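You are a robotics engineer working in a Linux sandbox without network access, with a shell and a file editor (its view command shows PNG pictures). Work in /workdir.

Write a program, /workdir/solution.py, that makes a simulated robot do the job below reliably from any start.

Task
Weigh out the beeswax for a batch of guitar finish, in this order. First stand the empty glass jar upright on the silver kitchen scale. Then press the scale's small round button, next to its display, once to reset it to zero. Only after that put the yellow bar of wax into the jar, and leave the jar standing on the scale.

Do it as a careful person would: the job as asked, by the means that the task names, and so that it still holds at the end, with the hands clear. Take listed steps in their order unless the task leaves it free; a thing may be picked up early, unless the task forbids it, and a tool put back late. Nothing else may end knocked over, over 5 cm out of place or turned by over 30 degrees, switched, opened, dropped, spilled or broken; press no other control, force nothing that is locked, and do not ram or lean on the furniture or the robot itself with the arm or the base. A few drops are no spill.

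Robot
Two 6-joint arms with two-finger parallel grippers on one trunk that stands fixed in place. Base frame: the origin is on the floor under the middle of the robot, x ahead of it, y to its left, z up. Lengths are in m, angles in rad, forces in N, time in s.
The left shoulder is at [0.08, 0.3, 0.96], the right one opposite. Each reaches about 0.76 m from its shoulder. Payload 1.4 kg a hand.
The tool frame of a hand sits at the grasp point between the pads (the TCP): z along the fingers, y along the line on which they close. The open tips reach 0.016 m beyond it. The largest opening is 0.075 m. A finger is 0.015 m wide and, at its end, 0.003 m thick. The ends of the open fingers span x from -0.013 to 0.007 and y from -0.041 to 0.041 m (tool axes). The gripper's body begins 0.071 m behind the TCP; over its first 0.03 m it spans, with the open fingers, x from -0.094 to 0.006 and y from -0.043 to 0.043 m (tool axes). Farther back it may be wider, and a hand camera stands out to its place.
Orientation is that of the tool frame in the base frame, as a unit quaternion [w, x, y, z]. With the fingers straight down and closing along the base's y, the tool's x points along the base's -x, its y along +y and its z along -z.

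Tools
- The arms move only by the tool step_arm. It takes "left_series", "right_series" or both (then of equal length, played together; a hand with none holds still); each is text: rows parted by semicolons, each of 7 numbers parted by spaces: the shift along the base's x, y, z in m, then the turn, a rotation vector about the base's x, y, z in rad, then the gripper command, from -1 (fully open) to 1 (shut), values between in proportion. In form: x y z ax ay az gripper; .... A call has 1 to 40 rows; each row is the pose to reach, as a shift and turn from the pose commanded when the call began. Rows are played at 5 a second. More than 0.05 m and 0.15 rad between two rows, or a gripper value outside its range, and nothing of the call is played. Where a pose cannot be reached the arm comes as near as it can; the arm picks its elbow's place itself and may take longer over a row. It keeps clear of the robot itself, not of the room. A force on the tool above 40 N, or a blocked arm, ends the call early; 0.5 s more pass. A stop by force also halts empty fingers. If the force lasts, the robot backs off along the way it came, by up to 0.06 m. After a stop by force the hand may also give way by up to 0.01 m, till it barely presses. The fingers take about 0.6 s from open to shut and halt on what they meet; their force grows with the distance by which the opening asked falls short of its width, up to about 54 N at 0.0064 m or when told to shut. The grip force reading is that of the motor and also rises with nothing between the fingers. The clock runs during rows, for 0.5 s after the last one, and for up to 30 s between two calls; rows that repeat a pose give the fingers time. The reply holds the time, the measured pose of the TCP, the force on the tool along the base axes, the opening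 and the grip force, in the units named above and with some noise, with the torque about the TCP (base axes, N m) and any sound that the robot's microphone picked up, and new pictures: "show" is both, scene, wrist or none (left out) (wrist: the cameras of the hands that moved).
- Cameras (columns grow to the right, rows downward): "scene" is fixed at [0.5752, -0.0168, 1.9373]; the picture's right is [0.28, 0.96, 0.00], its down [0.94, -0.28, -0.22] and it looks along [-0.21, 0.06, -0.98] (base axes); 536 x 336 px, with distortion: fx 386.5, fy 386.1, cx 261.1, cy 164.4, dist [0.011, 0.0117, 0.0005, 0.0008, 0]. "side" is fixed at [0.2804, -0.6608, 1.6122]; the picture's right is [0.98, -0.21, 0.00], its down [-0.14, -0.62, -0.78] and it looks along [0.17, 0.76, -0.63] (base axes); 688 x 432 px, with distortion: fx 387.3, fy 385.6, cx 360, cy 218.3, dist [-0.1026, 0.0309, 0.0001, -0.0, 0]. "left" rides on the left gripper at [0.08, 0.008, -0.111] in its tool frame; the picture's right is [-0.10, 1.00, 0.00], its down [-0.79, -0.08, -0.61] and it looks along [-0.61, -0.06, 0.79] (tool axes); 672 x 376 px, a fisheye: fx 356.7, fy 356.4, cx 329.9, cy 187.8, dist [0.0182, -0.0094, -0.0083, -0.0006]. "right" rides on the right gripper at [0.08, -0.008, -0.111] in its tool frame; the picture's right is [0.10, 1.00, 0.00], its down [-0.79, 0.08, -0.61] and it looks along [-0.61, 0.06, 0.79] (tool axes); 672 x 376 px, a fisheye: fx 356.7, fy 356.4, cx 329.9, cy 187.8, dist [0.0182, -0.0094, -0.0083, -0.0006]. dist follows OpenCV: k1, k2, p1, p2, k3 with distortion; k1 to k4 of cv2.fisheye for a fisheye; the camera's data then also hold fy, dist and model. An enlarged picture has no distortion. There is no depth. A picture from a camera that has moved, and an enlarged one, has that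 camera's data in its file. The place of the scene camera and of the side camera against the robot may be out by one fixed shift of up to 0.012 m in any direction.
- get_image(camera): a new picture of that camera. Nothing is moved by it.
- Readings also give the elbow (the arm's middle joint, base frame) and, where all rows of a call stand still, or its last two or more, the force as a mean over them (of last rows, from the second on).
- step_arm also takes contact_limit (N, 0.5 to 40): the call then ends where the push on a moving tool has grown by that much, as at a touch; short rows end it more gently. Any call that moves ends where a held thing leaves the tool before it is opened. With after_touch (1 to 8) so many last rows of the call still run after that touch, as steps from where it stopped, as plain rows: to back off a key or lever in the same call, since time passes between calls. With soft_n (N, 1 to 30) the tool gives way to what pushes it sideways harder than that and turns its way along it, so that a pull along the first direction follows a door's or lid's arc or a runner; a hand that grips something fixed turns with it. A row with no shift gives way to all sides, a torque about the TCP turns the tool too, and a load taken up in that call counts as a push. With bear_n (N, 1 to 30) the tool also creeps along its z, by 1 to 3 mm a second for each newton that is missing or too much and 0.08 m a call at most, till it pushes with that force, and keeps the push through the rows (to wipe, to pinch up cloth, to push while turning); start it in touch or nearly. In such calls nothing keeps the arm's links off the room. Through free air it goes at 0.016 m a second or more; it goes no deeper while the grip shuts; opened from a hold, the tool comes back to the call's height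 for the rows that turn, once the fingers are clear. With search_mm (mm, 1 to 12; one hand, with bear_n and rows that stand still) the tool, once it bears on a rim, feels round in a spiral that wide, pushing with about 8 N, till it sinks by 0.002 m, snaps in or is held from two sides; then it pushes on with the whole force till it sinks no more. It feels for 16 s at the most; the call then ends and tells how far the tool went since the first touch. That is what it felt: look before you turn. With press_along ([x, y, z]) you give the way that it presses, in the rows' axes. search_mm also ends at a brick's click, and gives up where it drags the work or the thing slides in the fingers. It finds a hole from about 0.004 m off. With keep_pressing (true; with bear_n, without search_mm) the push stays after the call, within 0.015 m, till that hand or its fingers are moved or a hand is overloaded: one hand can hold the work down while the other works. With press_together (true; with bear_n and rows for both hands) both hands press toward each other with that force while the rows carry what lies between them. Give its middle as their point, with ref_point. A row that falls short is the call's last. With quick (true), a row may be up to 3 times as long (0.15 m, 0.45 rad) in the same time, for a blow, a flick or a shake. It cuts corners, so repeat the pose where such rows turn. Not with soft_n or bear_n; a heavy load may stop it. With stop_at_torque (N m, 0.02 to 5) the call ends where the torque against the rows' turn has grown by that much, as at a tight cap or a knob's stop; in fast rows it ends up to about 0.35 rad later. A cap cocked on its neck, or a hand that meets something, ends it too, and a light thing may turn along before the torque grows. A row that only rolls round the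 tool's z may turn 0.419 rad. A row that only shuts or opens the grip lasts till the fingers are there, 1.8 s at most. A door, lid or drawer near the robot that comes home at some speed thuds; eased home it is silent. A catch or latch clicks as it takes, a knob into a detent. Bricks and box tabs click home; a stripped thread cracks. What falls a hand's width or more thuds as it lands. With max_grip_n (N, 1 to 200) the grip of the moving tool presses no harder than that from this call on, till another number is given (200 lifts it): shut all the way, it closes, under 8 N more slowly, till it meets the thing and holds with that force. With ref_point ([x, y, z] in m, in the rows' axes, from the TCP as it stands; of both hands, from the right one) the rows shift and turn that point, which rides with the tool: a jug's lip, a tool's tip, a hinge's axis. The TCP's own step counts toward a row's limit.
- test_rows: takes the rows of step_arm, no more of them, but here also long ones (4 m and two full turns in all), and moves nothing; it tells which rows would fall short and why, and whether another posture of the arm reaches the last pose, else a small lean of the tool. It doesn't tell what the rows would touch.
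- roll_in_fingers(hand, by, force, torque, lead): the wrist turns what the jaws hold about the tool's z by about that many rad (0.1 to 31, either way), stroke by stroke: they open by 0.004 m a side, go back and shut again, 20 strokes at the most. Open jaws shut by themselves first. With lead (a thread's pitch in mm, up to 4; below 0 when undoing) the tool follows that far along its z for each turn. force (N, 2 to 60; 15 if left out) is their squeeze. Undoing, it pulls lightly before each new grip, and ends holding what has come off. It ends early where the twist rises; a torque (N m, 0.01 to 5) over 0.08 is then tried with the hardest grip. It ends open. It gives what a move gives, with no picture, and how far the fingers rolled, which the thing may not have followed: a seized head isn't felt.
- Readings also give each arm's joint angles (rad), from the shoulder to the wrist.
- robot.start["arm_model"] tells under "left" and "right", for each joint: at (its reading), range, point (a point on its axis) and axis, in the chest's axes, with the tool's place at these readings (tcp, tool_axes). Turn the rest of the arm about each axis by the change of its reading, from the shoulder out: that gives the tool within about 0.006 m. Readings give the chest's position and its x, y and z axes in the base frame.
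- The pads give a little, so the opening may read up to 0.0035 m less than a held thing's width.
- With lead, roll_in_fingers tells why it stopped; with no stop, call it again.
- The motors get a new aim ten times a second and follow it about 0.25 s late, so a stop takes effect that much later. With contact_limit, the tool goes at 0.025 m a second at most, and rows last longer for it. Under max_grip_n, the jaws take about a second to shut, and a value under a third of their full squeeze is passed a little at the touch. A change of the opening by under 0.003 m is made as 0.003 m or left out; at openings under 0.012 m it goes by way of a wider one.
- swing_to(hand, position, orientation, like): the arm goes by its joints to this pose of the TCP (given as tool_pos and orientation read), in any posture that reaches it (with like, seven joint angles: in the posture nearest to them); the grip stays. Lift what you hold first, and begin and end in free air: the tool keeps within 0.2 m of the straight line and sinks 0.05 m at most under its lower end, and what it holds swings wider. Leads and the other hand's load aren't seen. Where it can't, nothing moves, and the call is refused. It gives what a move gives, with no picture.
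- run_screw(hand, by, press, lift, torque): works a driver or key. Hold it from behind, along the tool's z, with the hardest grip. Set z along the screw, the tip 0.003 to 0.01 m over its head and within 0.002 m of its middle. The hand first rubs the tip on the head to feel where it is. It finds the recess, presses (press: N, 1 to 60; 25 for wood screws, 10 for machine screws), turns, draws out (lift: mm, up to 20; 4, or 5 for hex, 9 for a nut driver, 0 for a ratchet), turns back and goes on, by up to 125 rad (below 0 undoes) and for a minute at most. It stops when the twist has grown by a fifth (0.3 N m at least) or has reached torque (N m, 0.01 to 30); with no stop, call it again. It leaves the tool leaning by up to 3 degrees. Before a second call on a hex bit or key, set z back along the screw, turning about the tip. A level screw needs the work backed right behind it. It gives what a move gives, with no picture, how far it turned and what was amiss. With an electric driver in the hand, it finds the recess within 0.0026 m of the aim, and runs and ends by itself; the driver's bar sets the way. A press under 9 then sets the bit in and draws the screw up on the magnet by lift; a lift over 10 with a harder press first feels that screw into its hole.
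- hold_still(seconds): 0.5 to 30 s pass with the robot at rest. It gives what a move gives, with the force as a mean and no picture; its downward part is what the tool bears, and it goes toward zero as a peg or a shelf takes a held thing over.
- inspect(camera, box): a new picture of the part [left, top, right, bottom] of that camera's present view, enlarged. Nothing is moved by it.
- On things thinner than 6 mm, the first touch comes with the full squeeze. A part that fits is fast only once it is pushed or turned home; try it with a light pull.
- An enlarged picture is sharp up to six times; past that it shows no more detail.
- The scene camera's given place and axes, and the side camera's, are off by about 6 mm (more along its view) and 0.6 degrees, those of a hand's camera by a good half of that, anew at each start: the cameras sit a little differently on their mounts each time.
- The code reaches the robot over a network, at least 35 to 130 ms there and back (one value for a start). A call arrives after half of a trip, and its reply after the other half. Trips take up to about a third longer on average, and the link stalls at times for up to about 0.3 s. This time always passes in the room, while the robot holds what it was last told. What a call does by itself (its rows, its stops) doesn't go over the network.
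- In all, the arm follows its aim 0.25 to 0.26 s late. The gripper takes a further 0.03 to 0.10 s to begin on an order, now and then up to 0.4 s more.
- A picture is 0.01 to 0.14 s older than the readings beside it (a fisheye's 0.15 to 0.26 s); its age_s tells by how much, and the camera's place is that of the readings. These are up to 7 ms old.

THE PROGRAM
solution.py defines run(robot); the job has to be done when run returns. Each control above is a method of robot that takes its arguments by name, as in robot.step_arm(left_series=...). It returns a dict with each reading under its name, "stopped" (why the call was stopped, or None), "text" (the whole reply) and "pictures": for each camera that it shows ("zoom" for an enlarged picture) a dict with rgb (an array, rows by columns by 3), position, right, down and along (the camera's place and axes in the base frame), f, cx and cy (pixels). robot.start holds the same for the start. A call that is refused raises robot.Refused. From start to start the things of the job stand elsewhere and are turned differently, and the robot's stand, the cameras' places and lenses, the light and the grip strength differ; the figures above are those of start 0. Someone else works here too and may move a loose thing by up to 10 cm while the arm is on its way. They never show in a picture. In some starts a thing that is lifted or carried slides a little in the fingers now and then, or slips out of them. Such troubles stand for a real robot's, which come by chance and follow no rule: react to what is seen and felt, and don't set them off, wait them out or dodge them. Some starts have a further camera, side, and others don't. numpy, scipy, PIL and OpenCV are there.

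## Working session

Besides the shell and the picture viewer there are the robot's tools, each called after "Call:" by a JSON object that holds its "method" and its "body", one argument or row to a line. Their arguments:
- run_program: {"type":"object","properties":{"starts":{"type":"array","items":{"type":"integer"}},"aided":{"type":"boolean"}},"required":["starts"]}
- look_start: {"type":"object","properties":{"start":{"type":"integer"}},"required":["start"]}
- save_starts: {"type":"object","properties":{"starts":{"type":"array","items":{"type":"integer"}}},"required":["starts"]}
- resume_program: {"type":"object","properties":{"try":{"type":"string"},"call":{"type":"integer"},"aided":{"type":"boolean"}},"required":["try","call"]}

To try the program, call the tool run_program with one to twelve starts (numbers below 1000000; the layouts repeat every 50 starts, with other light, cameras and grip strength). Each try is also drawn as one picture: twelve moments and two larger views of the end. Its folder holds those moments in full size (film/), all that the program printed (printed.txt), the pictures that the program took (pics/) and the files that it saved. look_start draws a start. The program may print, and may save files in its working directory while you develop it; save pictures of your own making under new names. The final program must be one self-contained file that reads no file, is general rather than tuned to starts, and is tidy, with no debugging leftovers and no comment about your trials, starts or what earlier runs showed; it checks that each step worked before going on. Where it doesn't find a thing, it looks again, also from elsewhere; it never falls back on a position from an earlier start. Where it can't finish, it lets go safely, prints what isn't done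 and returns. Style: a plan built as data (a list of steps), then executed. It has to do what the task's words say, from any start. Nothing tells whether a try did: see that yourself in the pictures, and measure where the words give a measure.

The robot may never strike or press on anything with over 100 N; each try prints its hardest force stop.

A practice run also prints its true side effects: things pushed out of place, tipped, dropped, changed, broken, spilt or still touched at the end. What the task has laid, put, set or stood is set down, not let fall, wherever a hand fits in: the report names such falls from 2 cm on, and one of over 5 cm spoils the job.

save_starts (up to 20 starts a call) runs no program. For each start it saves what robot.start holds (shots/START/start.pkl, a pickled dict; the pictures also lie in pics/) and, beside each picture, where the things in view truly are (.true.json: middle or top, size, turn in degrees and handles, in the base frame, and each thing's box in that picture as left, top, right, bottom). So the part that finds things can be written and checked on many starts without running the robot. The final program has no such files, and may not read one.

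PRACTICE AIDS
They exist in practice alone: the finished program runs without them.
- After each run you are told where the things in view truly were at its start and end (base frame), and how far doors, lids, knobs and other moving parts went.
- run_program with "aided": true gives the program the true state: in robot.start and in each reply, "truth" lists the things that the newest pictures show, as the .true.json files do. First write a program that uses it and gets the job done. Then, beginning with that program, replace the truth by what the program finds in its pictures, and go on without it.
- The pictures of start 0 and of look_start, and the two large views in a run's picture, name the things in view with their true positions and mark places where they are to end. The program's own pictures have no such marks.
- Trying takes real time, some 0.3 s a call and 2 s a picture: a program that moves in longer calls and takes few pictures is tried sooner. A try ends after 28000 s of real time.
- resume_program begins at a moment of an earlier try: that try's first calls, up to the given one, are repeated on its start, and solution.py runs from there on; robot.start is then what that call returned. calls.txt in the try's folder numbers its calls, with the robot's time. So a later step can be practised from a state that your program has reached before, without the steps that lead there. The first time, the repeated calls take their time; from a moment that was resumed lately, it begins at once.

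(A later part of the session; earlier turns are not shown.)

View /workdir/dev/displays.png

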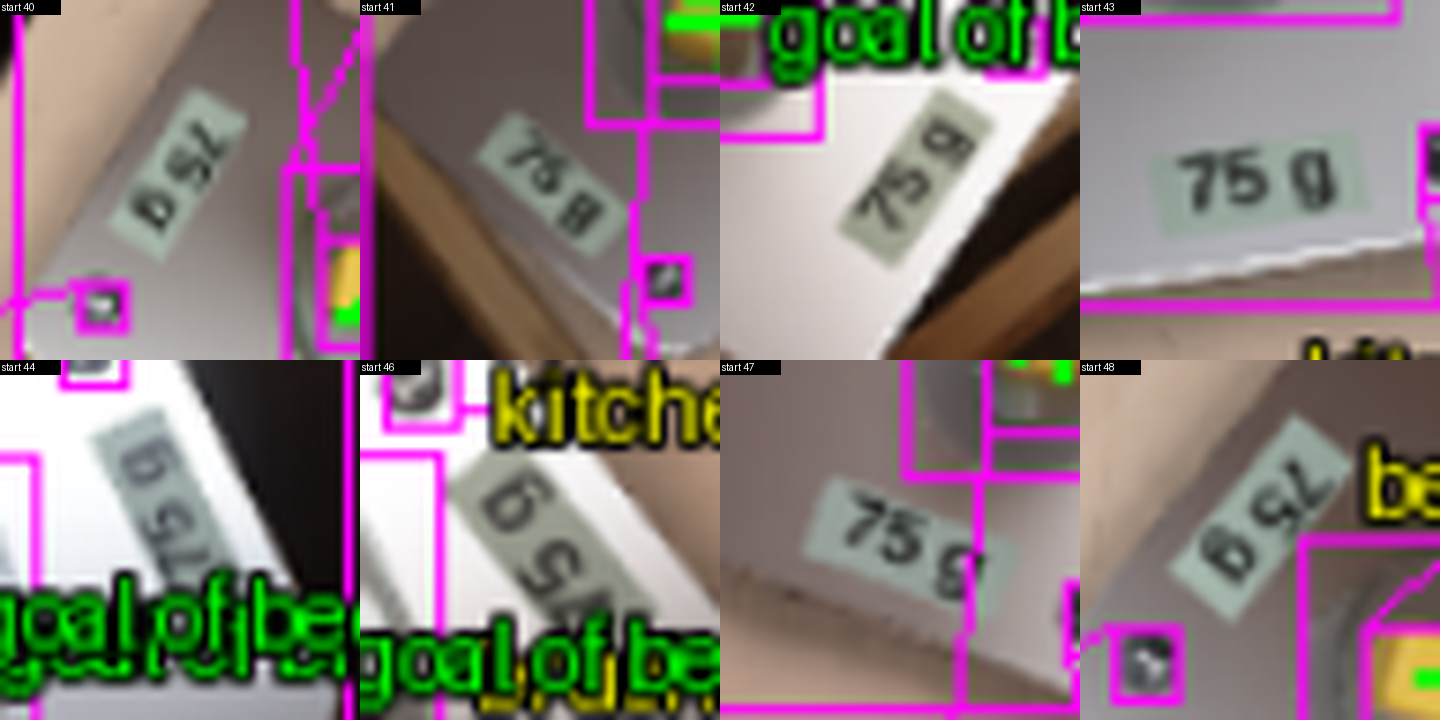

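View /workdir/runs/038_start41/film.png

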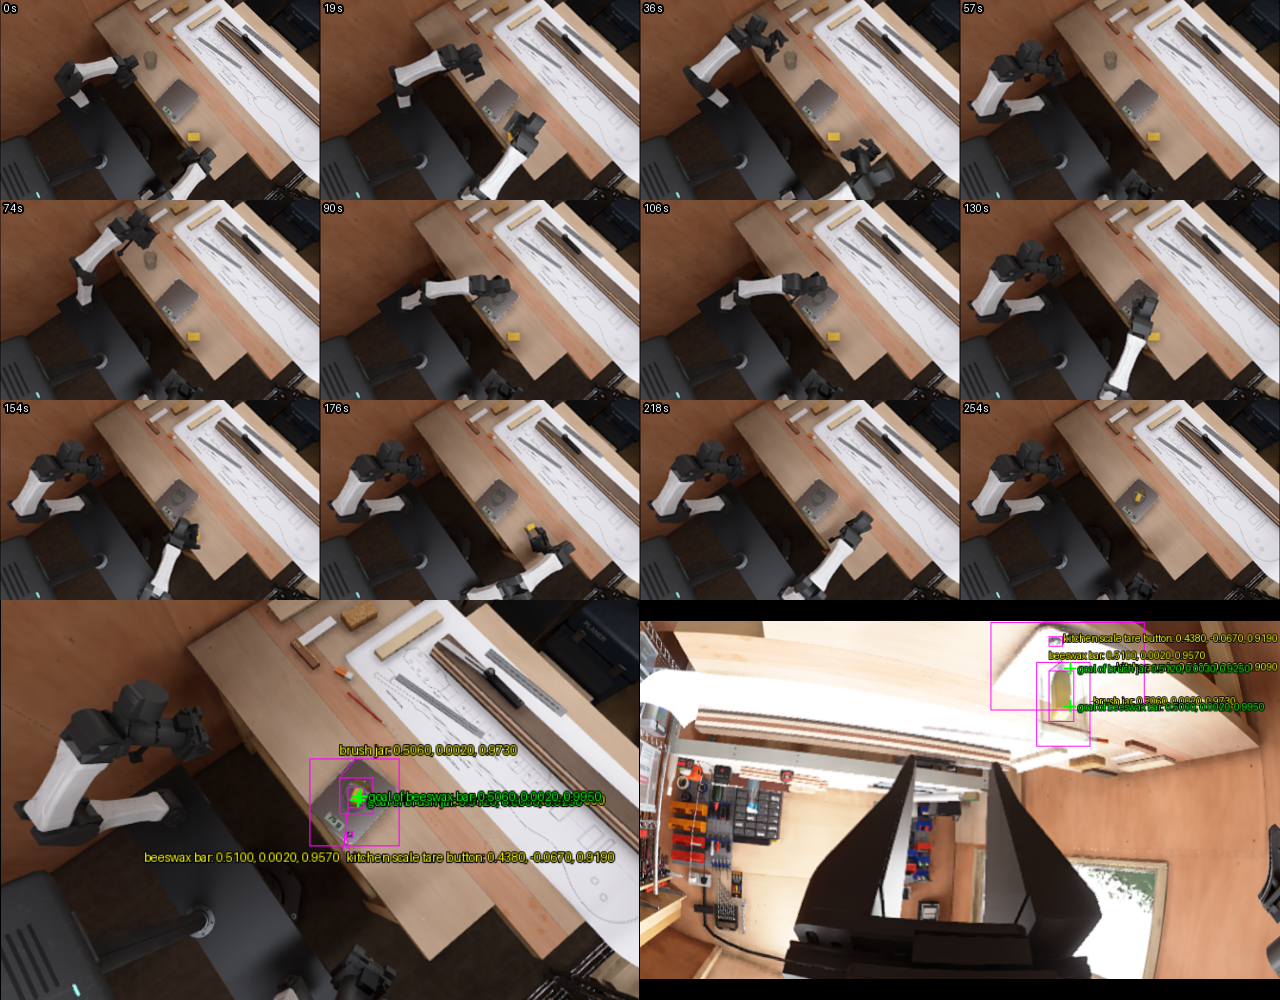

